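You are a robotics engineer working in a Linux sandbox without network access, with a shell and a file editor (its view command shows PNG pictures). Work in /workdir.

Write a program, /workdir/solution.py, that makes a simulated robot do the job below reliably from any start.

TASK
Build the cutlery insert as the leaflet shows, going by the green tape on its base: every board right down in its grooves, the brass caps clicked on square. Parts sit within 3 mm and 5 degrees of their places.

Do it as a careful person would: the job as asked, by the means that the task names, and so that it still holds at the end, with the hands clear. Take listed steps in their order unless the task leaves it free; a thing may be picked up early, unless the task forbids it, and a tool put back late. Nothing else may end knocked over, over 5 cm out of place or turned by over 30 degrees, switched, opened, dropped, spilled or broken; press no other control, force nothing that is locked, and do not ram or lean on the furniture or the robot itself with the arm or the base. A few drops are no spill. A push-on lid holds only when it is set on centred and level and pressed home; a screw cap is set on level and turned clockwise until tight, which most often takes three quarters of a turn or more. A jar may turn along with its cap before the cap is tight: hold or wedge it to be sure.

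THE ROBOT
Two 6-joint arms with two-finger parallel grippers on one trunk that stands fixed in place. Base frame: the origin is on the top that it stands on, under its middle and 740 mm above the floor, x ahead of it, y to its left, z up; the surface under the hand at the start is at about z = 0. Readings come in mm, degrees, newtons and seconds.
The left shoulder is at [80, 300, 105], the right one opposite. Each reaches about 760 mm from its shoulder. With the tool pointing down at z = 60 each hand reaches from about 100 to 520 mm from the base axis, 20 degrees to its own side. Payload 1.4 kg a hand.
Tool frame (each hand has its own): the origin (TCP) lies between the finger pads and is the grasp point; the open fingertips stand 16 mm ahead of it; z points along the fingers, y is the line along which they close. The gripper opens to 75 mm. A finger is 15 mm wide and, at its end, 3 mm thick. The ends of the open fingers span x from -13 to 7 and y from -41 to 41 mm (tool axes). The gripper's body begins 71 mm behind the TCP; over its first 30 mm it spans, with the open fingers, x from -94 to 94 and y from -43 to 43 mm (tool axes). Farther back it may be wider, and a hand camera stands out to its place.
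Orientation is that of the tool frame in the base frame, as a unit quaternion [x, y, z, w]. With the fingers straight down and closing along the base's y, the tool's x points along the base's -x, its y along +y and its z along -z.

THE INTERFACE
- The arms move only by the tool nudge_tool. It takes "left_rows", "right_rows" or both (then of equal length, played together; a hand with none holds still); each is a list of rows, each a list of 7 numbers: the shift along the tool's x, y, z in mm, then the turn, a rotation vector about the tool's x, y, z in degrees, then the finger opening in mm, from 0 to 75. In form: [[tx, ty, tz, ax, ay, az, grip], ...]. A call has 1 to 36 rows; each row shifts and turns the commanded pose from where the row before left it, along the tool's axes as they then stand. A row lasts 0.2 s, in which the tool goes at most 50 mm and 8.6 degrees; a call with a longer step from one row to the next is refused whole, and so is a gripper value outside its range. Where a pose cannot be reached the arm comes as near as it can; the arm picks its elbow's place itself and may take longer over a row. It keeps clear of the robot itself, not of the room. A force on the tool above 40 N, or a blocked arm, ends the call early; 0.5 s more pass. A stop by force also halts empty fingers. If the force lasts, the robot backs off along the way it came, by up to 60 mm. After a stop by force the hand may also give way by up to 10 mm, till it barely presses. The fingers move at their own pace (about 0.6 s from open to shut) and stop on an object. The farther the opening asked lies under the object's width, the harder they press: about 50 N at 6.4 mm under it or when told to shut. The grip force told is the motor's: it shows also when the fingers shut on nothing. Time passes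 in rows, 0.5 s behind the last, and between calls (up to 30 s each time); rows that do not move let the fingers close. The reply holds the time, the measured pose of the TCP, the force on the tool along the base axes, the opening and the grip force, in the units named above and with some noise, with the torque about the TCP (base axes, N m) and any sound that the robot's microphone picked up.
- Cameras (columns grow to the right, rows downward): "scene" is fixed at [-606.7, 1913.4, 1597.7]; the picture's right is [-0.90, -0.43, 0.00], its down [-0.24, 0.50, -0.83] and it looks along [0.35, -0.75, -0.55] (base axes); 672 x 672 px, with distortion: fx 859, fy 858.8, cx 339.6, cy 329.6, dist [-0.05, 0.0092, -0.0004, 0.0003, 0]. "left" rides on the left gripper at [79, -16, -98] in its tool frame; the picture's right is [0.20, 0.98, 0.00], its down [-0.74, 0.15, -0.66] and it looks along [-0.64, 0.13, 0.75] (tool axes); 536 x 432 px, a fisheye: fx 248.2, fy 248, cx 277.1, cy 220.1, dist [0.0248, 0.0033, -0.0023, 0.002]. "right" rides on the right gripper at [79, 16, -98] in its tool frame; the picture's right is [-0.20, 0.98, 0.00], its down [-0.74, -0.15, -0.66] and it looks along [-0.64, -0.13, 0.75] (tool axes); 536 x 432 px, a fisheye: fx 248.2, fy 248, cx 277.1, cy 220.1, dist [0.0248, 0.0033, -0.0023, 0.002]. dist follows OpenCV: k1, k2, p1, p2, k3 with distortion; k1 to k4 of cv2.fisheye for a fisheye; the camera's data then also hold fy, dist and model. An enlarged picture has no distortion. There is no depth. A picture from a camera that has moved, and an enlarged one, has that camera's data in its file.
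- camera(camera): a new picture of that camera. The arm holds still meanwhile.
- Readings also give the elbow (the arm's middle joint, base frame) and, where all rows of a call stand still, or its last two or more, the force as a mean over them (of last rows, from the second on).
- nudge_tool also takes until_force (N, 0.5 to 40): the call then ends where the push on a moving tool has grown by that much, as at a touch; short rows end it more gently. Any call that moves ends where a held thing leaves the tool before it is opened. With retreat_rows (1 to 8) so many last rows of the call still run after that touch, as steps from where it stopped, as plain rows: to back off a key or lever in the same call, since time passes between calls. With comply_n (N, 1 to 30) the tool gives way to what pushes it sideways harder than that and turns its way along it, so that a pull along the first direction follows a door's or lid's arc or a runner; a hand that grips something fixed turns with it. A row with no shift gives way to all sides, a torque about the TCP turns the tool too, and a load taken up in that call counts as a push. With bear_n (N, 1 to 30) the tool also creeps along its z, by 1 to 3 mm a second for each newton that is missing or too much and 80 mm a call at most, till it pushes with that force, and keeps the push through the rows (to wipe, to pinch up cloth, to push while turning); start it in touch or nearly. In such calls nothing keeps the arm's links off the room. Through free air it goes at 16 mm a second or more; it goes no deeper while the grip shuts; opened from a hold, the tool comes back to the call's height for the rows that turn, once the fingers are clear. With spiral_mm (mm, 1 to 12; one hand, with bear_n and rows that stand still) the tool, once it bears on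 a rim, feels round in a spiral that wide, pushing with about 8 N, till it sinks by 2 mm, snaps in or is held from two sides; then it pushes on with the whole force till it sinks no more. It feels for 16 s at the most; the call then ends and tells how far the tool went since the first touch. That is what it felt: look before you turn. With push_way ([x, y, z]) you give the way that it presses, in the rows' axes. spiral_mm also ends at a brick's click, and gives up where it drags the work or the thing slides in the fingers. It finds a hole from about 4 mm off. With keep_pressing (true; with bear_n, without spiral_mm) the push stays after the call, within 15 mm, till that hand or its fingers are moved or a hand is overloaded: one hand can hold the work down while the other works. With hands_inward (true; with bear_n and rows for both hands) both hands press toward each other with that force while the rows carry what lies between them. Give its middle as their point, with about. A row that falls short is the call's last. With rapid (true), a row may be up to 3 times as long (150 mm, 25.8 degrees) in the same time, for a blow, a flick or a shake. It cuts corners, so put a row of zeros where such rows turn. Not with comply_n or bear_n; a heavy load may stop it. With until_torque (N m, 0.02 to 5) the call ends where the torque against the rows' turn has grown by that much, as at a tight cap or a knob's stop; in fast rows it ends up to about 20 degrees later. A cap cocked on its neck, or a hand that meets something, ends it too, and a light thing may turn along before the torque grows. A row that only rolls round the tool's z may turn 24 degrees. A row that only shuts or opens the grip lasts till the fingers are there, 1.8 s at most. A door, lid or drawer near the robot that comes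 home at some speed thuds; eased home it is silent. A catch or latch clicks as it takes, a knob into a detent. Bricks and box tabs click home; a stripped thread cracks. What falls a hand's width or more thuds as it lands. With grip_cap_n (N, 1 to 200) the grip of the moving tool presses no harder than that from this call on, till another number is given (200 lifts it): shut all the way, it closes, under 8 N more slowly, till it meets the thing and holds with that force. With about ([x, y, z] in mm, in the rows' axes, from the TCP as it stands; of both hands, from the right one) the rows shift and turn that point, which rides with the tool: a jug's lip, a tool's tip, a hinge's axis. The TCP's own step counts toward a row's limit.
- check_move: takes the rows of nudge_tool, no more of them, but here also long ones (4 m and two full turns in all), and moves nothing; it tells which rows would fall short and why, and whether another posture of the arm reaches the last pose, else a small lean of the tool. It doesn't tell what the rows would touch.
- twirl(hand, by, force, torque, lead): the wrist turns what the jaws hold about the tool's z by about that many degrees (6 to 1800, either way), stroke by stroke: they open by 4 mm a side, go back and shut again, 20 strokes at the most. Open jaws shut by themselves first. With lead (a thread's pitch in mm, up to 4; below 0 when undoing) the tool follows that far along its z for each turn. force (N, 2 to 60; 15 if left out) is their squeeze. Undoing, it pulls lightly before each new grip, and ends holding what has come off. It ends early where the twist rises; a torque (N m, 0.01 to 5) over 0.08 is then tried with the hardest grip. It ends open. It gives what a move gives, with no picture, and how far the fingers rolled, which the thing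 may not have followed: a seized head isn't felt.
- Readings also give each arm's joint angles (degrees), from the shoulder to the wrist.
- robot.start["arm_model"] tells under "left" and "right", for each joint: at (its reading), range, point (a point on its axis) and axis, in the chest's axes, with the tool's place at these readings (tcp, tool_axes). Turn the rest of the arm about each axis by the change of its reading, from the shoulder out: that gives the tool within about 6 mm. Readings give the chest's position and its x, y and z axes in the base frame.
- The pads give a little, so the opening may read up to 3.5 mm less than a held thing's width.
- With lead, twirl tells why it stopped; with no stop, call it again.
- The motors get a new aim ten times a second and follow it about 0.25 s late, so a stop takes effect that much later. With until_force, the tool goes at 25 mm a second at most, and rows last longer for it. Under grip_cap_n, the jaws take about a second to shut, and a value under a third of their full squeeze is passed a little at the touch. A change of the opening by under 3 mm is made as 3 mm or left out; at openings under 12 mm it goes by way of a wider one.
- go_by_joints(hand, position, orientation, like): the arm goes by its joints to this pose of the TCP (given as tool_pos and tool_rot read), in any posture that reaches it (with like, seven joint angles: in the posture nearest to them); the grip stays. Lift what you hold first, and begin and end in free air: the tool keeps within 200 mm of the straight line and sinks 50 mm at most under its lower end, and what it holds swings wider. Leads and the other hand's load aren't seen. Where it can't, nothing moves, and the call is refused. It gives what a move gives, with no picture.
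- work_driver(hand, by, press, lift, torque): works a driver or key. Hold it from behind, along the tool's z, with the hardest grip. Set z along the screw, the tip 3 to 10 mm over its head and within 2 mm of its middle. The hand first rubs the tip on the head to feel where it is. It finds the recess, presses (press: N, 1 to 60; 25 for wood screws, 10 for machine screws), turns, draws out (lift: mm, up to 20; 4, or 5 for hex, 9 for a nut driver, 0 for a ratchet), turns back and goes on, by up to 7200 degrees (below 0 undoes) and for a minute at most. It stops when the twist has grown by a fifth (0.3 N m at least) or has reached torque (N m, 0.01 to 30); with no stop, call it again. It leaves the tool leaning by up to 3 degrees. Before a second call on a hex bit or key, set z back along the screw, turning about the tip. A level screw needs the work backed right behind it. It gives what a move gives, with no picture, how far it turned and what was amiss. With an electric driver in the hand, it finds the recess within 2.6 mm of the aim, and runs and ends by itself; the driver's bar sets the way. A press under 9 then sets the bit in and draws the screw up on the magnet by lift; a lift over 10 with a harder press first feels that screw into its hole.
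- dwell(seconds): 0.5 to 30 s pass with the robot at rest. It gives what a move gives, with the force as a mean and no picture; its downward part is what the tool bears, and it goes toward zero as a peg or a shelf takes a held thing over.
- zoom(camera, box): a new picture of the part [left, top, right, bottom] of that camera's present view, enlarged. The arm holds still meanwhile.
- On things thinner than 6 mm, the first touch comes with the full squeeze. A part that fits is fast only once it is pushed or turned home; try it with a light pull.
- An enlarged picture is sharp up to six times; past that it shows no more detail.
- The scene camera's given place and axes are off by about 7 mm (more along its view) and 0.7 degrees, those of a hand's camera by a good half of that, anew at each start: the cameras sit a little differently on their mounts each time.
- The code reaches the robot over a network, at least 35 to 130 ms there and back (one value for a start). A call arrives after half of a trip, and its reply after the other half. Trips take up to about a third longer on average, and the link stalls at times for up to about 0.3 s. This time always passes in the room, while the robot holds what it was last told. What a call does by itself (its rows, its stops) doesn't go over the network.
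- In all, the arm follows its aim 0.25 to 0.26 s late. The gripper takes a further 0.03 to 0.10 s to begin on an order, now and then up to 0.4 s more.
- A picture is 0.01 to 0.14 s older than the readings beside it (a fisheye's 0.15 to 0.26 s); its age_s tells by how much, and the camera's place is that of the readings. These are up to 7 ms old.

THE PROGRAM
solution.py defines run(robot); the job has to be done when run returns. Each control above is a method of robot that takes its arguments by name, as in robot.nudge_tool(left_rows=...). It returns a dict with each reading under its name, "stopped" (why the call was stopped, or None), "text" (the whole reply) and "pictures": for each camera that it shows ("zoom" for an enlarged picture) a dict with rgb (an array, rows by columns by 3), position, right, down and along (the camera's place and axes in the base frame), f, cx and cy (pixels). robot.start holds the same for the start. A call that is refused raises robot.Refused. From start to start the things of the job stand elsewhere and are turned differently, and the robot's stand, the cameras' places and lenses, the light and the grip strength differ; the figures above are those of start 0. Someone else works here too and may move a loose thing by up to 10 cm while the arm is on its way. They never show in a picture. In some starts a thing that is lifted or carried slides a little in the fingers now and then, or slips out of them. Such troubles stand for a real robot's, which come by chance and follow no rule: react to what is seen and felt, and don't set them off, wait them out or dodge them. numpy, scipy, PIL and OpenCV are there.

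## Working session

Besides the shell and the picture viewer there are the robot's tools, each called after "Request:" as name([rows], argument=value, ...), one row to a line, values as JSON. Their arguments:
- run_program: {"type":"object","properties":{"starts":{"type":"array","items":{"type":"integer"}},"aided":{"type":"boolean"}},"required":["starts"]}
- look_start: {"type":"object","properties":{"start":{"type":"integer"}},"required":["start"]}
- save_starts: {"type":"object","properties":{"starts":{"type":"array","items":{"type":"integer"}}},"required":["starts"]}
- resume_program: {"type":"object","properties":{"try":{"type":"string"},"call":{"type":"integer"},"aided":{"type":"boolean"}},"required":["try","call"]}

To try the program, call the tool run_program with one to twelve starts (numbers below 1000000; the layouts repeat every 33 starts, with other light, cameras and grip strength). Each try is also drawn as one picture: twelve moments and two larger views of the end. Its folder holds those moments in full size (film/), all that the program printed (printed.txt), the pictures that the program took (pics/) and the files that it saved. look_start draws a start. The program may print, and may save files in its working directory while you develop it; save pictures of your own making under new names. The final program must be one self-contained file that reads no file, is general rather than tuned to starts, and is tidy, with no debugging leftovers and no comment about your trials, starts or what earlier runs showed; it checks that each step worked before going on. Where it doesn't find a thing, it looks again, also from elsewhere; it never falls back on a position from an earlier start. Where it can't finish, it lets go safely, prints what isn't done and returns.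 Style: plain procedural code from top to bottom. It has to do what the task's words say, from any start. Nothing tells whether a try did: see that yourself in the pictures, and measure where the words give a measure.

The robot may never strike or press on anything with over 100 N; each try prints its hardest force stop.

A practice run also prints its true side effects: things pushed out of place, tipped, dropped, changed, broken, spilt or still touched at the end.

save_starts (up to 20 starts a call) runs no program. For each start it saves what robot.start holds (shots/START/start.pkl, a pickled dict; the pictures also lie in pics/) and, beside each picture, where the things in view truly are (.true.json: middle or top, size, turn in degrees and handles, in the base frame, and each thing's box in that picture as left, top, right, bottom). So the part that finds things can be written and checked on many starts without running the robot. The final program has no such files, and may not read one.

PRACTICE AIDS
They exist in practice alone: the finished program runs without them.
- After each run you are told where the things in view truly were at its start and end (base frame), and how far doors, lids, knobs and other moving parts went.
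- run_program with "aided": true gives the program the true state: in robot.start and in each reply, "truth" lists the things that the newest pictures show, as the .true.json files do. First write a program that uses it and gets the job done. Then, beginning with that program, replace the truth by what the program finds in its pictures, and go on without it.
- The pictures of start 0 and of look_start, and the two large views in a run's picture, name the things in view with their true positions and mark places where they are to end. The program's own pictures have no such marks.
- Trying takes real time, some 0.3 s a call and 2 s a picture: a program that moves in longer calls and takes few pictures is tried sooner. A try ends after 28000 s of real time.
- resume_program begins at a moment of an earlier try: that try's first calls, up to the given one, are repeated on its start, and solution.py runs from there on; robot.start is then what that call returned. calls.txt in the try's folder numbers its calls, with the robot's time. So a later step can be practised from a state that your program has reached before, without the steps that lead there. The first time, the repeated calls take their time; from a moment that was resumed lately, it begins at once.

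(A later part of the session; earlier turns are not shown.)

```bash
cd /workdir; cat src/10_head.py src/20_parts.py
```

```text
"""Builds the cutlery insert: four walls, three dividers, seven slats and four brass caps.

The hand cameras find every part. Edge models of the parts are fitted to enlarged pictures, which
calibrates the arms against the base, guides each grasp and lines a held part up with its grooves.
Lengths are in mm, angles in degrees; poses are 4 x 4 matrices in the robot's base frame.
"""
import itertools
from types import SimpleNamespace

import cv2
import numpy as np
from numpy.linalg import inv, norm
from scipy import ndimage
from scipy.optimize import linear_sum_assignment
from scipy.spatial.transform import Rotation

W = SimpleNamespace()   # what is known of the robot and the bench during a run


class Trouble(Exception):
    """A step did not work as planned."""


# ---------------------------------------------------------------- poses

def turn(x=0.0, y=0.0, z=0.0):
    """Pose that turns by a rotation vector."""
    T = np.eye(4)
    T[:3, :3] = cv2.Rodrigues(np.radians([x, y, z]))[0]
    return T


def shift(x=0.0, y=0.0, z=0.0):
    T = np.eye(4)
    T[:3, 3] = x, y, z
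    return T


def twist(v):
    """Pose from three shifts and a rotation vector."""
    return shift(*v[:3]) @ turn(*v[3:])


def untwist(T):
    return np.r_[T[:3, 3], np.degrees(Rotation.from_matrix(T[:3, :3]).as_rotvec())]


def apply(T, points):
    return np.asarray(points, float) @ T[:3, :3].T + T[:3, 3]


def heading(T):
    return np.degrees(np.arctan2(T[1, 0], T[0, 0]))


def upright(x, y, z, yaw):
    return shift(x, y, z) @ turn(z=yaw)


def between(A, B, share):
    T = A @ turn(*untwist(inv(A) @ B)[3:] * share)
    T[:3, 3] += (B - A)[:3, 3] * share
    return T


# ---------------------------------------------------------------- the arms

SIDE = {"left": 1, "right": -1}
LINKS = np.array([264.0, 252.3, 74.0])
ELBOW_BEND = 13.76
WRIST = np.array([-44.0, 0.0, -166.3])      # wrist centre in the tool frame
JOINT_LOW = np.array([-148.0, -88.0, 24.0, -88.0, 2.0, -118.0])
JOINT_HIGH = np.array([173.0, 118.0, 175.0, 88.0, 178.0, 118.0])


def forward(hand, q):
    side = SIDE[hand]
    slopes = np.radians([q[1], q[1] + q[2] - ELBOW_BEND, q[1] + q[2] + q[3]])
    return (shift(*W.shoulder[hand]) @ turn(z=-side * q[0])
            @ shift(20 + np.sin(slopes) @ LINKS, 0, np.cos(slopes) @ LINKS) @ turn(y=np.degrees(slopes[2]))
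            @ turn(x=side * (90 - q[4])) @ turn(z=-side * q[5]) @ shift(*-WRIST))


def inverse(hand, T):
    """Joint angles for a tool pose; a pose out of reach gives an elbow angle below its range."""
    side = SIDE[hand]
    wrist = apply(T, WRIST) - W.shoulder[hand]
    swing = np.degrees(np.arctan2(wrist[1], wrist[0]))
    R = turn(z=-swing)[:3, :3] @ T[:3, :3]
    slope = np.arctan2(R[0, 2], R[2, 2]) % (2 * np.pi)
    out = np.hypot(wrist[0], wrist[1]) - 20 - LINKS[2] * np.sin(slope)
    up = wrist[2] - LINKS[2] * np.cos(slope)
    cosine = (out ** 2 + up ** 2 - LINKS[0] ** 2 - LINKS[1] ** 2) / (2 * LINKS[0] * LINKS[1])
    bend = np.arccos(np.clip(cosine, -1, 1))
    upper = np.arctan2(out, up) - np.arctan2(LINKS[1] * np.sin(bend), LINKS[0] + LINKS[1] * np.cos(bend))
    upper, elbow = np.degrees(upper), np.degrees(bend) + ELBOW_BEND
    return np.array([-side * swing, upper, elbow, np.degrees(slope) - upper - elbow,
                     90 + side * np.degrees(np.arcsin(np.clip(R[1, 2], -1, 1))),
                     -side * np.degrees(np.arctan2(R[1, 0], R[1, 1]))])


def other_hand(hand):
    return "left" if hand == "right" else "right"


def joints(hand):
    return np.delete(W.reading[hand + "_joint angles"], 2)


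def read_pose(hand):
    T = shift(*W.reading[hand + "_tool_pos"])
    T[:3, :3] = Rotation.from_quat(W.reading[hand + "_tool_rot"]).as_matrix()
    return T


def arm_errors(hand, state=None):
    """The calibrated joint offsets of an arm and the shift of its camera."""
    errors = (W.state if state is None else state)[3:].reshape(2, 12)[int(hand == "right")]
    return errors[:6], twist(errors[6:])


def true_camera(hand, q, given, state=None):
    offsets, slip = arm_errors(hand, state)
    return forward(hand, q + offsets) @ inv(forward(hand, q)) @ given @ slip


def tool(hand):
    """Where the fingers truly are."""
    return true_camera(hand, joints(hand), read_pose(hand) @ W.mount[hand]) @ inv(W.camera[hand])


def tool_at(hand, q):
    """Where the fingers truly are at these joint readings."""
    offsets, slip = arm_errors(hand)
    return forward(hand, q + offsets) @ W.mount[hand] @ slip @ inv(W.camera[hand])


def joints_for(hand, T):
    """The joint readings at which the fingers are truly at T."""
    offsets, slip = arm_errors(hand)
    return inverse(hand, T @ W.camera[hand] @ inv(W.mount[hand] @ slip)) - offsets


def joint_room(q):
    """Degrees left to the nearest joint limit."""
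    return min((q - JOINT_LOW).min(), (JOINT_HIGH - q).min())


def leeway(hand, T):
    return joint_room(joints_for(hand, T))


# ---------------------------------------------------------------- the parts, as sets of boxes

MAT, FELT, OAK, WALNUT, BEECH, BRASS, TAPE, PAPER = range(8)
COLOURS = np.log([[108, 138, 130], [155, 165, 192], [222, 175, 112], [135, 88, 70], [235, 215, 182],
                  [175, 142, 40], [55, 170, 85], [250, 250, 250]])
FEATURES = np.array([[1 / 6, 1 / 6, 1 / 6], [1, -1, 0], [0, -1, 1]])    # brightness, red and blue of a log colour
SHEEN = np.array([0.85, -0.35, 0.35]) @ FEATURES    # how brass may gleam, and wood seen at a grazing angle
FLOOR = 8.0                 # top of the base plate
POST_X, POST_Y, POST_TOP = 128.0, 188.0, FLOOR + 50
ROW, COLUMN = 60.0, 94.0    # pitch of the grooves
SIZE = {"long wall": (363, 12, 50), "short wall": (243, 12, 50), "divider": (251, 12, 46),
        "slat": (89, 6, 46), "cap": (28, 28, 12)}
ALIKE = {"long wall": (0,), "short wall": (0,), "divider": (0, 180), "slat": (0, 180), "cap": (0, 90, 180, 270)}
UNLIKE = {"long wall": (0, 180), "short wall": (0, 180), "divider": (0,), "slat": (0,), "cap": (0, 22, 45, 68)}
MISTAKEN = {"long wall": (0, COLUMN, -COLUMN), "short wall": (0, ROW, -ROW), "divider": (0, ROW, -ROW), "slat": (0,), "cap": (0,)}
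VARIANTS = {kind: [upright(x, 0, 0, yaw) for x in MISTAKEN[kind] for yaw in (0, 180)[:1 + ("wall" in kind)]] for kind in SIZE}
LEAFLET_WIDTH, LEAFLET_DEPTH, LEAFLET_LEAN = 425, 200, 30
MATERIAL = {"long wall": OAK, "short wall": OAK, "divider": WALNUT, "slat": BEECH, "cap": BRASS}


def box(xs, ys, zs, material, sharp=True):
    return [min(xs), min(ys), min(zs), max(xs), max(ys), max(zs), material, sharp]


def base_boxes():
    """The base, its long sides along y and its tape towards -x and +y."""
    boxes = [box((-140, 140), (-200, 200), (0, FLOOR), OAK), box((-122, 122), (-182, 182), (6, FLOOR + 0.2), FELT),
             box((-97, -73), (116, 166), (6, FLOOR + 0.3), TAPE)]
    for sx, sy in itertools.product((1, -1), repeat=2):
        for xs, ys in (((3.5, 12), (-12, 12)), ((-12, 12), (3.5, 12)), ((-6, 12), (-6, 12)), ((-12, -3.5), (-12, -3.5))):
            boxes.append(box(sx * np.add(POST_X, xs), sy * np.add(POST_Y, ys), (FLOOR, POST_TOP), OAK))
        boxes.append(box(sx * np.add(POST_X, (-5, 5)), sy * np.add(POST_Y, (-5, 5)), (FLOOR, POST_TOP + 8), BEECH, False))
    return boxes


def part_boxes(kind):
    """A part with its origin in the middle of its top, x along it; a wall has its grooves towards +y."""
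    length, _, height = SIZE[kind]
    material = MATERIAL[kind]
    if kind == "cap":
        return [box((-14, 14), (-14, 14), (-12, -1.5), BRASS), box((-12.5, 12.5), (-12.5, 12.5), (-12, 0), BRASS)]
    if kind == "slat":
        return [box((-44.5, 44.5), (-3, 3), (-42, 0), BEECH)] + [
            box((k / 2 - 44.5, 44.5 - k / 2), (k / 2 - 3, 3 - k / 2), (-42 - k, -41 - k), BEECH, False) for k in range(1, 5)]
    pitch = COLUMN if kind == "long wall" else ROW
    shoulder = length / 2 - (4 if kind == "divider" else 6)
    cuts = [-shoulder] + [k * pitch + d for k in (-1, 0, 1) for d in (-3.5, 3.5)] + [shoulder]
    web = (-2 if kind == "divider" else -6, 2)
    boxes = [box(cuts[i:i + 2], web if i % 2 else (-6, 6), (-height, 0), material) for i in range(7)]
    return boxes + [box((s * shoulder, s * length / 2), (-3, 3), (6 - height, 0), material) for s in (1, -1)]


def points_along(start, end):
    """Points on an edge: place, direction and the length each stands for."""
    way = np.subtract(end, start)
    length = norm(way)
    count = int(length / (0.9 if length < 7 else 1.4 if length < 13 else 2.5 if length < 51 else 5)) * (length > 2.6)
    return [[*start + way * (k + 0.5) / count, *way / length, length / count] for k in range(count)]


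def taper_points():
    """Points on the edges of a slat's tapered foot."""
    signs = np.array([(1, 1, 1), (-1, 1, 1), (-1, -1, 1), (1, -1, 1)])
    foot = signs * (42.5, 1, -46)
    return sum(map(points_along, [*foot, *foot], [*signs * (44.5, 3, -42), *np.roll(foot, 1, 0)]), [])


def edge_points(boxes):
    """Points on the sharp edges of the boxes."""
    rows = {}
    for b in boxes[boxes[:, 7] > 0]:
        for axis, i, j in itertools.product(range(3), (0, 1), (0, 1)):
            for row in points_along(*(b[:3] + np.roll([end, i, j], axis) * (b[3:6] - b[:3]) for end in (0, 1))):
                rows[tuple(np.round(row[:3], 1))] = row
    rows = np.array(list(rows.values()))
    filled = 0
    for a, b in itertools.product((0.1, -0.1), repeat=2):
        probe = (rows[:, :3] + a * np.roll(rows[:, 3:6], 1, 1) + b * np.roll(rows[:, 3:6], 2, 1))[:, None]
        filled = filled + ((probe > boxes[:, :3]) & (probe < boxes[:, 3:6])).all(2).any(1)
    return rows[filled % 2 == 1]


def in_groove(kind, points):
    """Which of these points on a part's surface lie in the shade of a groove."""
    x, y, z = np.abs(points).T
    if kind == "base":
        x, y = x - POST_X, y - POST_Y
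        return (z > FLOOR + 1) & (z < POST_TOP - 0.1) & (np.maximum(x, y) < 3.6) & (np.maximum(x, y) > -3.6) & (np.minimum(x, y) > -11.9)
    if kind in ("slat", "cap", "leaflet"):
        return np.zeros(len(points), bool)
    pitch = COLUMN if kind == "long wall" else ROW
    return (np.minimum(x, np.abs(x - pitch)) < 3.6) & (y < 5.9) & (z > 0.1)


BOXES = {kind: np.array(part_boxes(kind), float) for kind in SIZE}
BOXES["base"] = np.array(base_boxes(), float)
BOXES["leaflet"] = np.array([box((0, 2), (-LEAFLET_WIDTH / 2, LEAFLET_WIDTH / 2), (0, 308), PAPER)], float)
EDGES = {kind: edge_points(boxes) for kind, boxes in BOXES.items()}
EDGES["slat"] = np.vstack([EDGES["slat"], taper_points()])
BOUNDS = {kind: np.r_[boxes[:, :3].min(0), boxes[:, 3:6].max(0)] for kind, boxes in BOXES.items()}


def corners(kind):
    return np.array(list(itertools.product(*BOUNDS[kind].reshape(2, 3).T)))


def overturned(kind, R):
    """The pose of a part, in its own frame, after this turn about its middle."""
    return shift(z=-SIZE[kind][2] / 2) @ R @ shift(z=SIZE[kind][2] / 2)


def base_pose(state=None):
    x, y, yaw = (W.state if state is None else state)[:3]
    return upright(x, y, 0, yaw)


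def new_part(kind, T):
    return SimpleNamespace(kind=kind, pose=inv(base_pose()) @ T, slot=None, parked=False, tries=0, refusals=0)


def frame_of(part):
    """A part's pose is kept relative to the hand that holds it, or else to the base."""
    holders = [hand for hand in SIDE if W.held[hand] is part]
    return tool(holders[0]) if holders else base_pose()


def pose_of(part):
    return frame_of(part) @ part.pose


def leaflet():
    return [("leaflet", base_pose() @ T) for T in W.leaflet]


def scenery(parts):
    return [(part.kind, pose_of(part)) for part in parts]
```

```bash
cd /workdir; cat src/30_vision.py src/35_space.py
```

```text
# ---------------------------------------------------------------- pictures and edge fitting

FINGER = np.array([(5, 0, 17), (5, 3, 17), (-6, 0, 17), (-6, 3, 17), (5, 25, -44), (5, 25, -58), (5, 0, -58),
                   (-75, 0, -58), (-75, 25, -58)], float)
PALM = np.array([*itertools.product((-80, 3), (-62, 62), (-57, -100)), (-16, 30, -150), (-16, -30, -150)], float)
CUBE = np.array(list(itertools.product((-1, 1), repeat=3)))
BALL = np.vstack([CUBE * 0.6, np.eye(3), -np.eye(3)])
POLE = CUBE * (45, 45, 450) + (0, 0, 450)
WIDE = (0.0, -0.2, 1.0)     # a window of a hand camera: middle and half width, as tangents


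def given_camera(picture):
    T = shift(*picture["position"])
    T[:3, :3] = Rotation.from_matrix(np.c_[picture["right"], picture["down"], picture["along"]]).as_matrix()
    return T


def project(view, points):
    local = (points - view.pose[:3, 3]) @ view.pose[:3, :3]
    return local[..., :2] / np.maximum(local[..., 2:], 1e-3) * view.f + view.centre


def rays(view, pixels):
    return np.c_[(pixels - view.centre) / view.f, np.ones(len(pixels))] @ view.pose[:3, :3].T


def outline_in(view, points):
    """The convex outline in a picture of those points that lie ahead of its camera."""
    ahead = points[apply(inv(view.pose), points)[:, 2] > 5]
    return cv2.convexHull(np.clip(project(view, ahead) if len(ahead) else [[-9, -9]], -2e4, 2e4).astype(np.int32))


def fisheye_pixel(hand, x, y):
    lens = W.lens[hand]
    angle = np.arctan(np.hypot(x, y)) + 1e-9
    return np.array([lens["cx"], lens["cy"]]) + (lens["f"] * angle * (1 + lens["dist"][0] * angle ** 2)
                                                 / np.tan(angle) * np.array([x, y]))


def enlarge(camera, frame):
    picture = W.robot.zoom(camera=camera, box=np.round(frame).astype(int).tolist())["pictures"]["zoom"]
    return SimpleNamespace(hand=camera, rgb=picture["rgb"], f=picture["f"], given=given_camera(picture),
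                           centre=np.array([picture["cx"], picture["cy"]]))


def covered(view, hulls):
    """The pixels that the hulls of these sets of points cover."""
    mask = np.zeros(view.rgb.shape[:2], np.uint8)
    for points in hulls:
        cv2.fillConvexPoly(mask, outline_in(view, points), 1)
    return mask > 0


def grip_hulls(hand):
    """Sets of points, in the tool frame, whose hulls cover the fingers and the palm."""
    finger = FINGER + [0, W.reading[hand + "_opening"] / 2, 0]
    return [finger, finger * [1, -1, 1], PALM]


def shoot(hand, window):
    """An enlarged picture from a hand's camera, with its calibrated pose and a mask of the robot."""
    x, y, half = window
    pixels = np.array([[fisheye_pixel(hand, x + i, y + j) for i in (-half, half)] for j in (-half, half)])
    limit = np.array(W.lens[hand]["rgb"].shape[1::-1])
    low = np.clip([pixels[:, 0, 0].mean(), pixels[0, :, 1].mean()], 0, limit - 20)
    view = enlarge(hand, np.r_[low, np.clip([pixels[:, 1, 0].mean(), pixels[1, :, 1].mean()], low + 20, limit)])
    view.joints, view.pose = joints(hand), W.camera[hand]
    view.gripper = covered(view, grip_hulls(hand))
    view.pose = true_camera(hand, view.joints, view.given)
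    hulls = arm_hulls(other_hand(hand)) + arm_hulls(hand)[:2] + [POLE]
    hidden = view.gripper | covered(view, [points for points in hulls if apply(inv(view.pose), points)[:, 2].min() > 5])
    view.free = cv2.distanceTransform(np.uint8(~hidden), cv2.DIST_L2, 3) > 3 + view.f / 90
    return view


def window_on(hand, points, margin):
    """The window that shows these points from where the hand is."""
    local = apply(inv(tool(hand) @ W.camera[hand]), points)
    tangents = np.clip(local[:, :2] / np.maximum(local[:, 2:], 10), (-1.4, -1.2), (1.4, 0.7))
    low, high = tangents.min(0), tangents.max(0)
    return (*(low + high) / 2, (high - low).max() / 2 + margin / max(local[:, 2].mean(), 60))


def box_hits(origin, inverses, boxes):
    """Depths at which rays meet boxes (boxes by rays), and enter their three slabs. Takes 1 / direction, as 3 by n."""
    a, b = ((ends - origin).T[:, :, None] * inverses[:, None] for ends in (boxes[:, :3], boxes[:, 3:6]))
    entries = np.minimum(a, b)
    entry = entries.max(0)
    return np.where((entry <= np.maximum(a, b).min(0)) & (entry > 0), entry, np.inf), entries


def cast(view, pixels, scene):
    """Depth and expected log colour of what these pixels show, and whether it may gleam."""
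    eye, directions = view.pose[:3, 3], rays(view, pixels).T
    depth = np.full(len(pixels), np.inf)
    colour = np.tile(COLOURS[MAT], (len(pixels), 1))
    glossy = np.zeros(len(pixels), bool)
    for kind, T in scene:
        origin, local = (eye - T[:3, 3]) @ T[:3, :3], T[:3, :3].T @ directions + 1e-12
        near = np.flatnonzero(box_hits(origin, 1 / local, BOUNDS[kind][None])[0][0] < depth)
        if len(near):
            hits, entries = box_hits(origin, 1 / local.take(near, 1), BOXES[kind])
            first, each = hits.argmin(0), np.arange(len(near))
            front = hits[first, each] < depth[near]
            near, first, each = near[front], first[front], each[front]
            depth[near], face = hits[first, each], entries[:, first, each].argmax(0)
            shade = 0.35 * (1 - np.abs(T[2, face])) + 0.5 * in_groove(kind, origin + (depth[near] * local[:, near]).T)
            colour[near] = COLOURS[BOXES[kind][first, 6].astype(int)] - (kind != "cap") * shade[:, None]
            grazing = np.abs(local[face, near]) < 0.2 * norm(local[:, near], axis=0)
            glossy[near] = grazing | (kind == "cap") | (kind == "slat") & (face < 2)
    return depth, colour, glossy


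def in_view(view, pixels, border=5):
    size = len(view.rgb)
    cells = np.clip(pixels, 0, size - 1).astype(int)
    return ((pixels > border) & (pixels < size - 1 - border)).all(-1) & view.free[cells[..., 1], cells[..., 0]]


def visible_edges(view, things, others):
    """The things' edge points that should show: place, direction, pixel, normal, colour step and weight."""
    scene = things + others
    points = np.vstack([apply(T, EDGES[kind][:, :3]) for kind, T in things])
    steps = np.vstack([EDGES[kind][:, 3:6] * EDGES[kind][:, 6:] @ T[:3, :3].T for kind, T in things])
    pixels = project(view, points)
    keep = np.flatnonzero(in_view(view, pixels))
    keep = keep[cast(view, pixels[keep], scene)[0] > (points[keep] - view.pose[:3, 3]) @ view.pose[:3, 2] - 0.3]
    points, steps, pixels = points[keep], steps[keep], pixels[keep]
    along = project(view, points + steps) - pixels
    length = norm(along, axis=1) + 1e-6
    normals = along[:, ::-1] * [-1, 1] / length[:, None]
    _, colours, glossy = cast(view, np.vstack([pixels + 1.5 * normals, pixels - 1.5 * normals]), scene)
    change = np.subtract(*np.split(colours, 2)) @ FEATURES.T
    glossy = np.subtract(*np.split(1.0 * glossy, 2))
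    contrast = norm(change, axis=1)
    keep = contrast > 0.1
    return SimpleNamespace(points=points[keep], steps=steps[keep], pixels=pixels[keep], normals=normals[keep],
                           channels=(change[keep] / contrast[keep, None]) @ FEATURES, contrast=contrast[keep], glossy=glossy[keep],
                           weights=np.minimum(length[keep] / 4, 1))


def edge_profiles(view, edges, reach, blur):
    """How much the picture changes in the expected way, from -reach to reach pixels across each edge point."""
    image = cv2.GaussianBlur(view.rgb.astype(np.float32), (0, 0), blur) + 8
    across = np.arange(-reach - 1, reach + 2)[:, None] * edges.normals[:, None]
    colours = 0
    for step in (-1.5, 0, 1.5):
        grid = (edges.pixels + step * edges.normals[:, ::-1] * [1, -1])[:, None] + across
        colours = colours + cv2.remap(image, grid.astype(np.float32), None, cv2.INTER_LINEAR, borderMode=cv2.BORDER_REPLICATE)
    level = ndimage.uniform_filter1d(colours, 9, axis=1, mode="nearest")[:, 1:-1]
    change = (colours[:, 2:] - colours[:, :-2]) / level * (0.3 + blur)
    return np.maximum(np.einsum("nkc,nc->nk", change, edges.channels), change @ SHEEN * edges.glossy[:, None])


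def edge_offsets(view, edges, spans):
    """Distance in pixels from each edge point to the best edge within its span, and that edge's strength (0 to 1)."""
    reach = int(spans.max())
    profiles = edge_profiles(view, edges, reach + 1, 0.73 + np.median(spans) / 30)
    before, middle, after = profiles[:, :-2], profiles[:, 1:-1], profiles[:, 2:]
    offsets = np.arange(-reach, reach + 1)
    out = np.abs(offsets) / spans[:, None]
    peaks = middle * ((middle >= before) & (middle >= after) & (out <= 1))
    at = np.arange(len(peaks)), (peaks * (1 - 0.5 * out)).argmax(1)
    fine = 0.5 * (before[at] - after[at]) / np.minimum(before[at] - 2 * middle[at] + after[at], -1e-6)
    return offsets[at[1]] + np.clip(fine, -1, 1), np.clip(peaks[at] / (0.03 + 0.15 * edges.contrast), 0, 1)


def edge_slopes(view, edges, frame):
    """Pixels that each edge point moves along its normal for a twist of the things about the frame."""
    local = (edges.points - view.pose[:3, 3]) @ view.pose[:3, :3]
    slope = np.c_[edges.normals, -(edges.normals * local[:, :2]).sum(1) / local[:, 2]] * view.f / local[:, 2:]
    slope = slope @ view.pose[:3, :3].T @ frame[:3, :3]
    return np.c_[slope, np.radians(np.cross(apply(inv(frame), edges.points), slope))]


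def fit(views, things, others, frame, doubt, scale=3.0):
    """Moves the things as one, with the frame, until their edges lie on those in the pictures.

    doubt is the covariance of the frame's pose; the search begins that many deviations wide and narrows.
    Gives the frame's pose, its covariance, and the share and the amount of the edges that were found."""
    prior = inv(doubt)
    found = nothing = SimpleNamespace(pose=frame, cov=doubt, share=0.0, count=0.0)
    for scale in scale * 0.6 ** np.arange(12):
        moved = [(kind, found.pose @ inv(frame) @ T) for kind, T in things]
        rows = []
        for view in views:
            edges = visible_edges(view, moved, others)
            if len(edges.points) > 3:
                slopes = edge_slopes(view, edges, found.pose)
                spans = np.clip(scale * np.sqrt(((slopes @ doubt) * slopes).sum(1)), 3, 45)
                rows.append(np.c_[slopes, np.transpose(edge_offsets(view, edges, spans)), edges.weights, spans])
        if not rows:
            return nothing
        rows = np.vstack(rows)
        slopes, (offsets, strength, weights, spans) = rows[:, :6], rows[:, 6:].T
        away, step = untwist(inv(frame) @ found.pose), np.zeros(6)
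        for width in (1.0, 0.6, 0.4, 0.3, 0.2, 0.2):
            misfit = (offsets - slopes @ step) / np.maximum(width * spans, 1.0)
            trust = weights * strength ** 2 / (1 + misfit ** 2) ** 2 / (spans / 2) ** 2
            information = slopes.T @ (slopes * trust[:, None]) + prior
            step = np.linalg.solve(information, slopes.T @ (trust * offsets) - prior @ away)
        agree = (np.abs(offsets - slopes @ step) < np.maximum(1.5, 0.6 * norm(slopes[:, :3], axis=1))) & (strength > 0.4)
        found = SimpleNamespace(pose=found.pose @ twist(step), cov=inv(information),
                                share=weights @ agree / weights.sum(), count=weights @ agree)
        if np.percentile(spans, 80) < 4.5 and scale < 1:
            break
    return found


def edge_evidence(view, edges, pixels, blur):
    """From 0 to 1: how well the picture shows each edge at these pixels (trials by edge points by 2)."""
    image = cv2.GaussianBlur(view.rgb.astype(np.float32), (0, 0), blur) + 8
    ahead, behind = (cv2.remap(image, (pixels + step * edges.normals).astype(np.float32), None, cv2.INTER_LINEAR,
                               borderMode=cv2.BORDER_REPLICATE) for step in (blur, -blur))
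    change = np.einsum("knc,nc->kn", np.log(ahead / behind), edges.channels)
    change = np.where(edges.glossy, np.maximum(change, np.log(ahead / behind) @ SHEEN * edges.glossy), change)
    return np.clip(change / (0.05 + 0.25 * edges.contrast), -0.5, 1) * in_view(view, pixels)


def slide(views, kind, T, others, reach):
    """Slides a board along itself to where its grooves and ends are seen. Gives the pose and how well they show."""
    shifts = np.arange(-reach, reach + 0.1, 0.4)
    score, total = np.zeros(len(shifts)), 1e-6
    for view in views:
        edges = visible_edges(view, [(kind, T)], others)
        across = np.abs(edges.steps @ T[:3, 0]) < 0.1
        if across.any():
            moved = project(view, edges.points + shifts[:, None, None] * T[:3, 0])
            speed = np.abs(((project(view, edges.points + T[:3, 0]) - edges.pixels) * edges.normals).sum(1))
            weights = across * edges.weights * np.minimum(speed, 2) ** 2
            score += edge_evidence(view, edges, moved, 1.5) @ weights
            total += weights.sum()
    best = np.argmax(ndimage.gaussian_filter1d(score, 1) / total - 0.1 * np.abs(shifts) / reach)
    return T @ shift(shifts[best]), score[best] / max(total, 8)


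def doubt_of(spread):
    return np.diag(np.square(spread, dtype=float))


def carried_doubt(spread, source, frame):
    """Covariance, about the frame, of a pose error with this spread about the source."""
    T = inv(frame) @ source
    carry = np.kron(np.eye(2), T[:3, :3])
    carry[:3, 3:] = np.radians(np.cross(T[:3, 3], T[:3, :3].T).T)
    return carry @ doubt_of(spread) @ carry.T


# ---------------------------------------------------------------- room to move

def gripper_balls(opening):
    """Balls (place and radius) that cover a gripper, in its tool frame."""
    balls = [(87, y, -107, 22) for y in (-17, 17)] + [(45, 0, -125, 12), (-44, 0, -125, 42), (-44, 0, -170, 42)]
    balls += [(x, y, -80, 20) for x in (-70, -42, -14) for y in (-26, 0, 26)] + [(-76, y, -100, 20) for y in (-12, 12)]
    balls += [(x, y, z, 0) for x in (-88, -42, 5) for y in (-44, 44) for z in (-62, -88)]
    for z, side in itertools.product((16, 8, 0, -10, -24, -40, -56), (1, -1)):
        up = 16 - z
        for x, y in itertools.product(np.linspace(-6 - 0.93 * up, 5, 2 + up // 14), (0, min(3 + 0.33 * up, 25))):
            balls.append((x, side * (opening / 2 + y), z, 0))
    return np.array(balls, float)


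def part_balls(kind, T):
    """Points along the edges of a part."""
    low, high = BOUNDS[kind].reshape(2, 3)
    xs = np.linspace(low[0], high[0], int((high[0] - low[0]) / 14) + 2)
    points = apply(T, list(itertools.product(xs, (low[1], high[1]), (low[2], high[2]))))
    return np.c_[points, np.zeros(len(points))]


def arm_balls(hand, q):
    """Balls along the upper arm and the forearm."""
    slopes = np.radians([q[1], q[1] + q[2] - ELBOW_BEND, q[1] + q[2] + q[3]])
    knots = np.cumsum([(20, 0, 0), *(LINKS[:, None] * np.c_[np.sin(slopes), np.zeros(3), np.cos(slopes)])], axis=0)
    points = np.vstack([np.linspace(knots[i], knots[i + 1], n) for i, n in enumerate((5, 5, 2))])
    return np.c_[apply(shift(*W.shoulder[hand]) @ turn(z=-SIDE[hand] * q[0]), points), np.full(len(points), 48)]


def arm_hulls(hand):
    """Sets of points whose hulls cover an arm: its foot, its links, its gripper and its camera."""
    knots = [W.shoulder[hand] * (1, 1, 0.4), *arm_balls(hand, joints(hand))[[0, 4, 9, 11], :3], apply(tool(hand), (-44, 0, -115))]
    links = [np.vstack([a + size * BALL, b + size * BALL]) for a, b, size in zip(knots, knots[1:], (60, 52, 55, 48, 40))]
    camera = np.vstack([CUBE * 20 + W.mount[hand][:3, 3] + (8, 0, -9), CUBE * 10 + (-10, 0, -140)])
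    return links + [apply(tool(hand), points) for points in (*grip_hulls(hand), camera)]


def solid(T, bounds):
    """An obstacle: the way into its own frame, and its half sizes."""
    low, high = np.reshape(bounds, (2, 3))
    return inv(T @ shift(*(low + high) / 2)), (high - low) / 2


def gripper_solids(T, opening):
    """Obstacles that cover a gripper at T."""
    bounds = [(-92, -50, -100, 6, 50, -57), (-92, -42, -215, 0, 42, -100), (0, -40, -140, 110, 40, -85)]
    for (low, high), side in itertools.product(itertools.pairwise((-58, -34, -16, -4, 4, 10, 16)), (1, -1)):
        up = 16 - low
        bounds.append(box((-6 - 0.93 * up, 5), side * (opening / 2 + np.array([0, min(3 + 0.33 * up, 25)])), (low, high), 0)[:6])
    return [solid(T, each) for each in bounds]


def arm_solids(hand, q):
    return [solid(shift(*ball[:3]), np.repeat([-45, 45], 3)) for ball in arm_balls(hand, q)]


def stacked(solids):
    return np.array([way for way, _ in solids]), np.array([half for _, half in solids])


def body():
    """The robot's mast and the feet of its arms."""
    return [solid(np.eye(4), (-45, -45, 0, 45, 45, 900))] + [solid(shift(*W.shoulder[h]), (-55, -55, -110, 55, 55, 30)) for h in SIDE]


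def obstacles(hand, but=(), arms=True):
    """Everything that this hand must not meet, with or without the other arm."""
    base = base_pose()
    other = other_hand(hand)
    solids = [solid(np.eye(4), (-900, -2000, -200, 1500, 2000, 0))] + body()
    if arms:
        solids += arm_solids(other, joints(other)) + gripper_solids(tool(other), W.reading[other + "_opening"])
    if W.base_known:
        solids.append(solid(base, (-140, -200, 0, 140, 200, FLOOR)))
        for x, y in itertools.product((POST_X, -POST_X), (POST_Y, -POST_Y)):
            solids += [solid(base @ shift(x, y), (-12, -12, 0, 12, 12, POST_TOP)),
                       solid(base @ shift(x, y), (-4, -4, 0, 4, 4, POST_TOP + 8))]
    solids += [solid(pose_of(part), BOUNDS[part.kind]) for part in W.parts
               if part is not W.held[hand] and not any(part is spared for spared in but)]
    return stacked(solids + [solid(base @ T, bounds) for T, bounds in W.fixtures])


def gaps(balls, solids):
    """Least distance of the balls from each obstacle; below 0 where they meet."""
    ways, halves = solids
    beyond = np.abs(balls[:, :3] @ ways[:, :3, :3].transpose(0, 2, 1) + ways[:, None, :3, 3]) - halves[:, None]
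    return (norm(np.maximum(beyond, 0), axis=2) + np.minimum(beyond.max(2), 0) - balls[:, 3]).min(1)


def gap(balls, solids):
    return gaps(balls, solids).min()


def placed(balls, T):
    return np.c_[apply(T, balls[:, :3]), balls[:, 3]]
```

```bash
cd /workdir; cat src/60_handle.py
```

```text
# ---------------------------------------------------------------- seeing parts from close by

def surroundings(part):
    return [("base", base_pose())] + leaflet() + scenery(other for other in W.parts if other is not part)


def fit_part(part, views, T, doubt):
    """Fits a part that is near T; a board first across and then along itself."""
    others = surroundings(part)
    found = fit(views, [(part.kind, T)], others, T, doubt, 2.5)
    along = found.share
    if part.kind != "cap":
        T, along = slide(views, part.kind, found.pose, others, 2 + 3 * np.sqrt(doubt[0, 0]))
        found = fit(views, [(part.kind, T)], others, T, doubt, 0.5)
    found.along, found.quality = along, found.share * (0.3 + 0.7 * along) * min(1, found.count / 15)
    return found


def see_part(part, views, spread, T):
    """Fits a part that rests near T. The spread is that of its shifts and turns, in its own frame."""
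    found = fit_part(part, views, T, doubt_of(spread) + carried_doubt(ARM_NOISE, views[0].pose, T))
    LOG("part", part.kind, found, found.along, untwist(inv(T) @ found.pose), views=views, scene=[(part.kind, found.pose)], others=surroundings(part))
    return found


def part_window(hand, part):
    """The window on that stretch of a part which lies between the fingers and the camera."""
    T = pose_of(part)
    low, high = BOUNDS[part.kind].reshape(2, 3)
    ends = np.clip(apply(inv(T) @ tool(hand), [(-25, 0, 20), (105, 0, 0)])[:, 0], low[0], high[0])
    return window_on(hand, apply(T, list(itertools.product(ends, (low[1], high[1]), (0, low[2])))), 14)


def locate(hand, part, spread, variants):
    """Finds a part near its known pose, or one of these variants of it. Gives how far it was off, or None."""
    T = pose_of(part)
    views = [shoot(hand, WIDE), shoot(hand, part_window(hand, part))]
    DUMP(views, "lookat%d.pkl" % W.reading["t"])
    fits = [see_part(part, views, spread, T @ variant) for variant in variants]
    if part.kind == "cap" and part is not W.held[other_hand(hand)]:
        fits.insert(0, see_part(part, views, (3, 3, 3, 1, 1, 3), outlined(part, views, T)))
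    for higher in (8, -8):
        if max(found.quality for found in fits) < 0.62:
            fits += [see_part(part, views, np.add(spread, (0, 0, 1, 1, 0, 0)), shift(z=higher) @ T @ variant) for variant in variants]
    found = fits[np.argmax([found.quality + 0.1 * (found is fits[0]) for found in fits])]
    if found.quality < 0.28 or has_twin(part, found.pose):
        return None
    pose = min((found.pose @ turn(z=yaw) for yaw in ALIKE[part.kind]), key=lambda pose: norm(untwist(inv(T) @ pose)[3:]))
    part.pose = inv(frame_of(part)) @ pose
    return untwist(inv(T) @ pose)


def slips(hand, views, T):
    """The likeliest poses of the held part, if it has slid or turned between the pads from its pose T."""
    part, pads = W.held[hand], tool(hand) @ shift(z=8)
    trials = np.array(list(itertools.product(np.arange(-12, 12.1, 1.2), np.arange(-6, 16, 1.5), np.arange(-21, 21.1, 1.5))))
    x, z, angle = (trials * (1, 1, np.pi / 180)).T[:, :, None]
    score = -0.02 * norm(trials, axis=1)
    for view in views:
        edges = visible_edges(view, [(part.kind, T)], surroundings(part))
        if len(edges.points) > 3:
            every = len(edges.points) // 90 + 1
            edges = SimpleNamespace(**{name: values[::every] for name, values in vars(edges).items()})
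            local = apply(inv(pads), edges.points)
            moved = np.stack([local[:, 0] * np.cos(angle) + local[:, 2] * np.sin(angle) + x, local[:, 1] + 0 * x,
                              local[:, 2] * np.cos(angle) - local[:, 0] * np.sin(angle) + z], axis=-1)
            across = np.abs(edges.steps @ T[:3, 0]) < 0.1
            blur = np.clip(0.5 * view.f / norm((view.pose - T)[:3, 3]), 1.2, 3)
            score += edge_evidence(view, edges, project(view, apply(pads, moved)), blur) @ (edges.weights * (1 + across) * every)
    poses = []
    for _ in range(3):
        x, z, angle = best = trials[score.argmax()]
        poses.append(pads @ shift(x, 0, z) @ turn(y=angle) @ inv(pads) @ T)
        score[norm((trials - best) / (3, 5, 6), axis=1) < 1] = -np.inf
    return poses


def see_held(hand, views):
    """Measures how the part sits in the fingers."""
    check_grip(hand)
    part = W.held[hand]
    T = pose_of(part)
    doubt = carried_doubt((1.5, 0.6, 2.5, 0.5, 2, 0.4), tool(hand), T)
    fits = [fit_part(part, views, T, doubt)]
    for origin in (T, tool(hand) @ part.as_taken):
        if max(found.quality for found in fits) < 0.62:
            fits += [fit_part(part, views, start, doubt) for start in slips(hand, views, origin)]
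    fits[0].quality += 0.12
    found = max(fits, key=lambda found: found.quality)
    LOG("held", part.kind, found, found.along, untwist(inv(T) @ found.pose), [round(f.quality, 2) for f in fits], views=views, scene=[(part.kind, found.pose)], others=surroundings(part))
    if found.quality > 0.4:
        part.pose = inv(tool(hand)) @ found.pose


def look_over(hand, part):
    """Pictures of a part over the base, from this hand and from the scene camera; notes where the base appears."""
    views = [shoot(hand, part_window(hand, part)), shoot(hand, WIDE)]
    base = see_base(views)
    W.seen = W.seen if base is None else base
    views += overview(W.seen)
    DUMP(views, "look%d.pkl" % W.reading["t"])
    return views


# ---------------------------------------------------------------- picking up and putting down

PLAY = 20       # by which the fingers open beyond a part's width
OPEN_GRIPPER = {width: gripper_balls(width + PLAY) for size in SIZE.values() for width in size[1:]}
STIFFNESS = np.array([80, 80, 80, 9, 9, 9])     # of the joints, in N m per radian
GROOVE_DEPTH, PEG_HEIGHT = 50, 8
HOVERS = 70, 32     # heights above a grip from which the part is looked at


def lose(part, why):
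    """Strikes a part from those that are known, so that it is searched for."""
    W.lost_at = pose_of(part)[:3, 3]
    forget(part)
    W.held = {hand: None if held is part else held for hand, held in W.held.items()}
    return why


def width_of(kind, grip):
    """The width of a part between the fingers of this grip, which is the tool's pose in the part's frame."""
    return SIZE[kind][np.argmax(np.abs(grip[:3, 1]))]


def way_out(grip):
    """The axis of a part along which this grip comes and goes."""
    axis = np.argmax(np.abs(grip[:3, 2]) + (0, 0, 0.1))
    return -np.sign(grip[axis, 2]) * np.eye(3)[axis]


def askew(hand, kind):
    """Whether the fingers hold a cap by its corners."""
    return kind == "cap" and 29.5 < W.reading[hand + "_opening"] < 41


def grips_width(hand, kind, grip):
    return abs(W.reading[hand + "_opening"] - width_of(kind, grip) + 0.7) < 3.2 or askew(hand, kind)


def check_grip(hand):
    part = W.held[hand]
    if not grips_width(hand, part.kind, inv(part.pose)):
        raise Trouble(lose(part, "a %s is not in the fingers" % part.kind))


def pressing_joints(hand, T, force):
    """The joint command at which the hand, held up at T, pushes straight down with this force."""
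    q = joints_for(hand, T)
    heights = np.array([tool_at(hand, q + step)[2, 3] for step in np.eye(7, 6)])
    return q - np.degrees(force * (heights[:6] - heights[6]) / np.radians(1000) / STIFFNESS)


def pressing(hand, T, force):
    return command(hand, pressing_joints(hand, T, force))


def rise(hand, by, opening=None):
    move(hand, straight(hand, shift(z=by) @ tool(hand), 10), opening)


def take_hold(hand, part, grip, lean=0):
    """Shuts the fingers on a part that rests somewhere or that the other hand holds."""
    kind, out, reach = part.kind, way_out(grip), leaning(part.kind, grip, lean)
    opening, offered = width_of(kind, grip) + PLAY, W.held[other_hand(hand)] is part
    standing = pose_of(part)[2, 2] > 0.97 and not offered
    travel(hand, pose_of(part) @ shift(*HOVERS[0] * out) @ reach, opening, exact=True)
    if standing:
        change = locate(hand, part, (7, 7, 2, 1, 1, 8 if kind == "cap" else 3), VARIANTS[kind])
    else:
        change = locate(hand, part, (4, 4, 4, 3, 2, 2), [np.eye(4)])
    if change is None and not offered:
        raise Trouble(lose(part, "a %s is not where it was" % kind))
    if standing and (norm(change[:3]) > 25 or norm(change[3:]) > 12):
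        raise Trouble("a %s stands otherwise than was planned for" % kind)
    part.tries += 1
    for _ in range(2):
        settle(hand, pose_of(part) @ shift(*HOVERS[1] * out) @ reach)
        change = locate(hand, part, (2, 2, 1.5, 0.5, 0.5, 1), [np.eye(4)])
        if change is None and not offered:
            raise Trouble("a %s is no longer to be seen below the fingers" % kind)
        if change is None or norm(change[:3]) < 4:
            break
    thin = np.abs(out) @ SIZE[kind] < 20
    T = pose_of(part) @ shift(*-3.5 * out * (thin and out[2] == 0)) @ reach
    for _ in range(3):
        move(hand, straight(hand, T, 5))
        status(hand, "down", T)
        away = untwist(inv(pose_of(part)) @ tool(hand) @ inv(reach))
        if away[:3] @ out < (2.5 if thin else 7):
            break
        T = pose_of(part) @ shift(*-min(away[:3] @ out, 5) * out) @ inv(pose_of(part)) @ T
    if away[:3] @ out > (4 if thin else 9):
        raise Trouble("the fingers did not get down beside a %s" % kind)
    move(hand, [], 0)
    status(hand, "shut", T)
    if not grips_width(hand, kind, grip):
        move(hand, [], opening)
        raise Trouble("the fingers did not shut on a %s" % kind)
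    grip = reach if askew(hand, kind) else grip
    closing = grip[:3, 1]
    away[:3] -= closing * (away[:3] @ closing)
    away[3:] = closing * (away[3:] @ closing)
    part.pose = part.as_taken = inv(twist(away) @ grip)
    part.parked, part.sideways, part.refusals = False, out[2] < 1, 0
    W.held = {hand: part, other_hand(hand): None}


def pick(hand, part, grip, lean):
    use(hand)
    take_hold(hand, part, grip, lean)
    rise(hand, max(SIZE[part.kind][2], 30) + 25)
    see_held(hand, [shoot(hand, part_window(hand, part))])


def feet(part, place):
    """How far the lower corners of a part are from where they belong, along the axes of that place of the base."""
    points = corners(part.kind)[::2]
    return apply(inv(W.seen @ place) @ pose_of(part), points) - points


def holding_at(hand, place, height=0.0):
    """The pose of the hand that has its part at this height over a place of the base."""
    return W.seen @ place @ shift(z=height) @ inv(W.held[hand].pose)


def measure(hand, place):
    """Looks how far the lower corners of the held part are from where they belong."""
    see_held(hand, look_over(hand, W.held[hand]))
    LOG("feet", feet(W.held[hand], place)[[0, 3]].ravel(), "pose", untwist(inv(W.seen @ place) @ pose_of(W.held[hand])), "true", TRUE(W.held[hand]))
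    return feet(W.held[hand], place)


def line_up(hand, place, height, tolerance):
    """Brings the held part to this height over its place, as the cameras see both."""
    for count in range(5):
        off, T = np.abs(measure(hand, place) - (0, 0, height)).max(0), holding_at(hand, place)
        room = gap(placed(gripper_balls(W.reading[hand + "_opening"]), T), obstacles(hand))
        LOG("room", room, leeway(hand, T))
        if leeway(hand, T) < -2 or room < -4:
            raise Trouble("a %s has turned too far in the fingers" % W.held[hand].kind)
        if max(off[:2]) < tolerance + 0.3 * count and off[2] < 3:
            break
        settle(hand, holding_at(hand, place, height))


def feel_in(hand, place, entry, sway):
    """Lowers the held part to the mouth of its grooves, sways it there and lowers it on."""
    kind = W.held[hand].kind
    yaw = np.degrees(2 * sway / max(SIZE[kind][0], 150))
    steps = [(0, 0, 3, 0), (0, 0, 0, 0), (0, 0, -3, 0)]
    steps += [(x * sway, y * sway, -5, a * yaw) for x, y, a in
              ((0, 1, 0), (0, -1, 0), (1, 0, 1), (-1, 0, -1), (-0.7, 0.7, 0.7), (0.7, -0.7, -0.7), (0, 0, 0))]
    steps += [(0, 0, -depth, 0) for depth in range(7, 17 if SIZE[kind][0] < 100 else 14, 3)]
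    move(hand, through(hand, [holding_at(hand, place @ upright(*step), entry) for step in steps]))
    status(hand, "felt", holding_at(hand, place, entry + steps[-1][2]))


def push_home(hand, place):
    """Takes a board down its grooves, level, with more force if it sticks. Tells whether it is right down."""
    heights = feet(W.held[hand], place)[:, 2]
    for height, force in ((22, 0), (0, 4), (0, 10), (0, 16))[W.held[hand].kind == "slat":]:
        level = holding_at(hand, place, heights.mean())
        T = holding_at(hand, place, max(height, heights.mean() - 5 if force > 4 else 0))
        move(hand, through(hand, [level] + line(level, T, 5)) + [pressing(hand, T, force)] * (force > 0))
        status(hand, "home", T)
        heights = measure(hand, place)[:, 2]
        if heights.max() < 2.5 or heights.max() > height + 14:
            break
    move(hand, [aim_for(hand, tool(hand))])
    return heights.max() < 6


def click(hand, place):
    """Presses a cap ever harder until it is heard to snap on."""
    T = holding_at(hand, place)
    for force in range(8, 48, 4):
        move(hand, [pressing(hand, T, force - 2), pressing(hand, T, force)])
        status(hand, "press %d" % force, T)
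        if "snap" in W.heard or norm(W.reading[hand + "_contact_force"]) > 32 or norm((tool(hand) - T)[:3, 3]) > 12:
            break
    move(hand, [pressing(hand, T, force / 2), aim_for(hand, T)])
    return "snap" in W.heard


def let_go(hand, place):
    """Opens the fingers on a part that stands at this place of the base, and rises clear of it."""
    part = W.held[hand]
    move(hand, [], SIZE[part.kind][1] + PLAY)
    part.pose, W.held[hand] = place, None
    rise(hand, 60)


def insert(hand, place):
    """Puts the held part into the grooves or onto the peg at this place of the base, and checks that it sits."""
    part, W.seen, W.heard = W.held[hand], base_pose(), ""
    entry = PEG_HEIGHT if part.kind == "cap" else GROOVE_DEPTH
    travel(hand, holding_at(hand, place, max(entry, 30) + 22), exact=True)
    drift = np.zeros(2)
    for sway in (2, 2.5, 3.5, 4.5):
        line_up(hand, place, entry + 7, 1)
        feel_in(hand, place @ shift(*-drift), entry, sway)
        off = measure(hand, place)
        if off[:, 2].max() < entry - (3 if part.kind == "cap" else 5.5):
            if (click if part.kind == "cap" else push_home)(hand, place):
                break
        else:
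            drift = np.clip(drift + 0.8 * off[:, :2].mean(0), -2.5, 2.5)
        LOG("RETRY", drift)
        rise(hand, entry + 12 - feet(part, place)[:, 2].min())
    else:
        raise Trouble("a %s does not go into its place" % part.kind)
    let_go(hand, place)
    found = see_part(part, look_over(hand, part), (1, 1, 2, 0.5, 1, 0.5), W.seen @ place)
    off = np.abs(apply(inv(W.seen @ place) @ found.pose, corners(part.kind)) - corners(part.kind)).max(0)
    LOG("check", off, found.quality, "true", TRUE(part))
    if found.quality > 0.58 and off[2] > 5 and part.kind != "cap":
        part.pose = inv(W.seen) @ found.pose
        raise Trouble("a %s is not right down" % part.kind)


def stand(hand, place):
    """Leaves the held part standing at this place, on the felt or the bench."""
    W.seen = base_pose()
    travel(hand, holding_at(hand, place, 70), exact=True)
    line_up(hand, place, 16, 3)
    T = holding_at(hand, place, -1)
    move(hand, straight(hand, T, 4))
    for force in (1.5, 3):
        move(hand, [pressing(hand, shift(z=-1) @ T, force)])
    status(hand, "stand", T)
    move(hand, [aim_for(hand, shift(z=-1) @ tool(hand))])
    let_go(hand, place)


def leave_at(hand, place):
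    """Leaves the held part at a resting place; a slat, which cannot stand alone, rests in spare grooves."""
    part = W.held[hand]
    (insert if part.kind == "slat" else stand)(hand, place)
    part.parked = True
```

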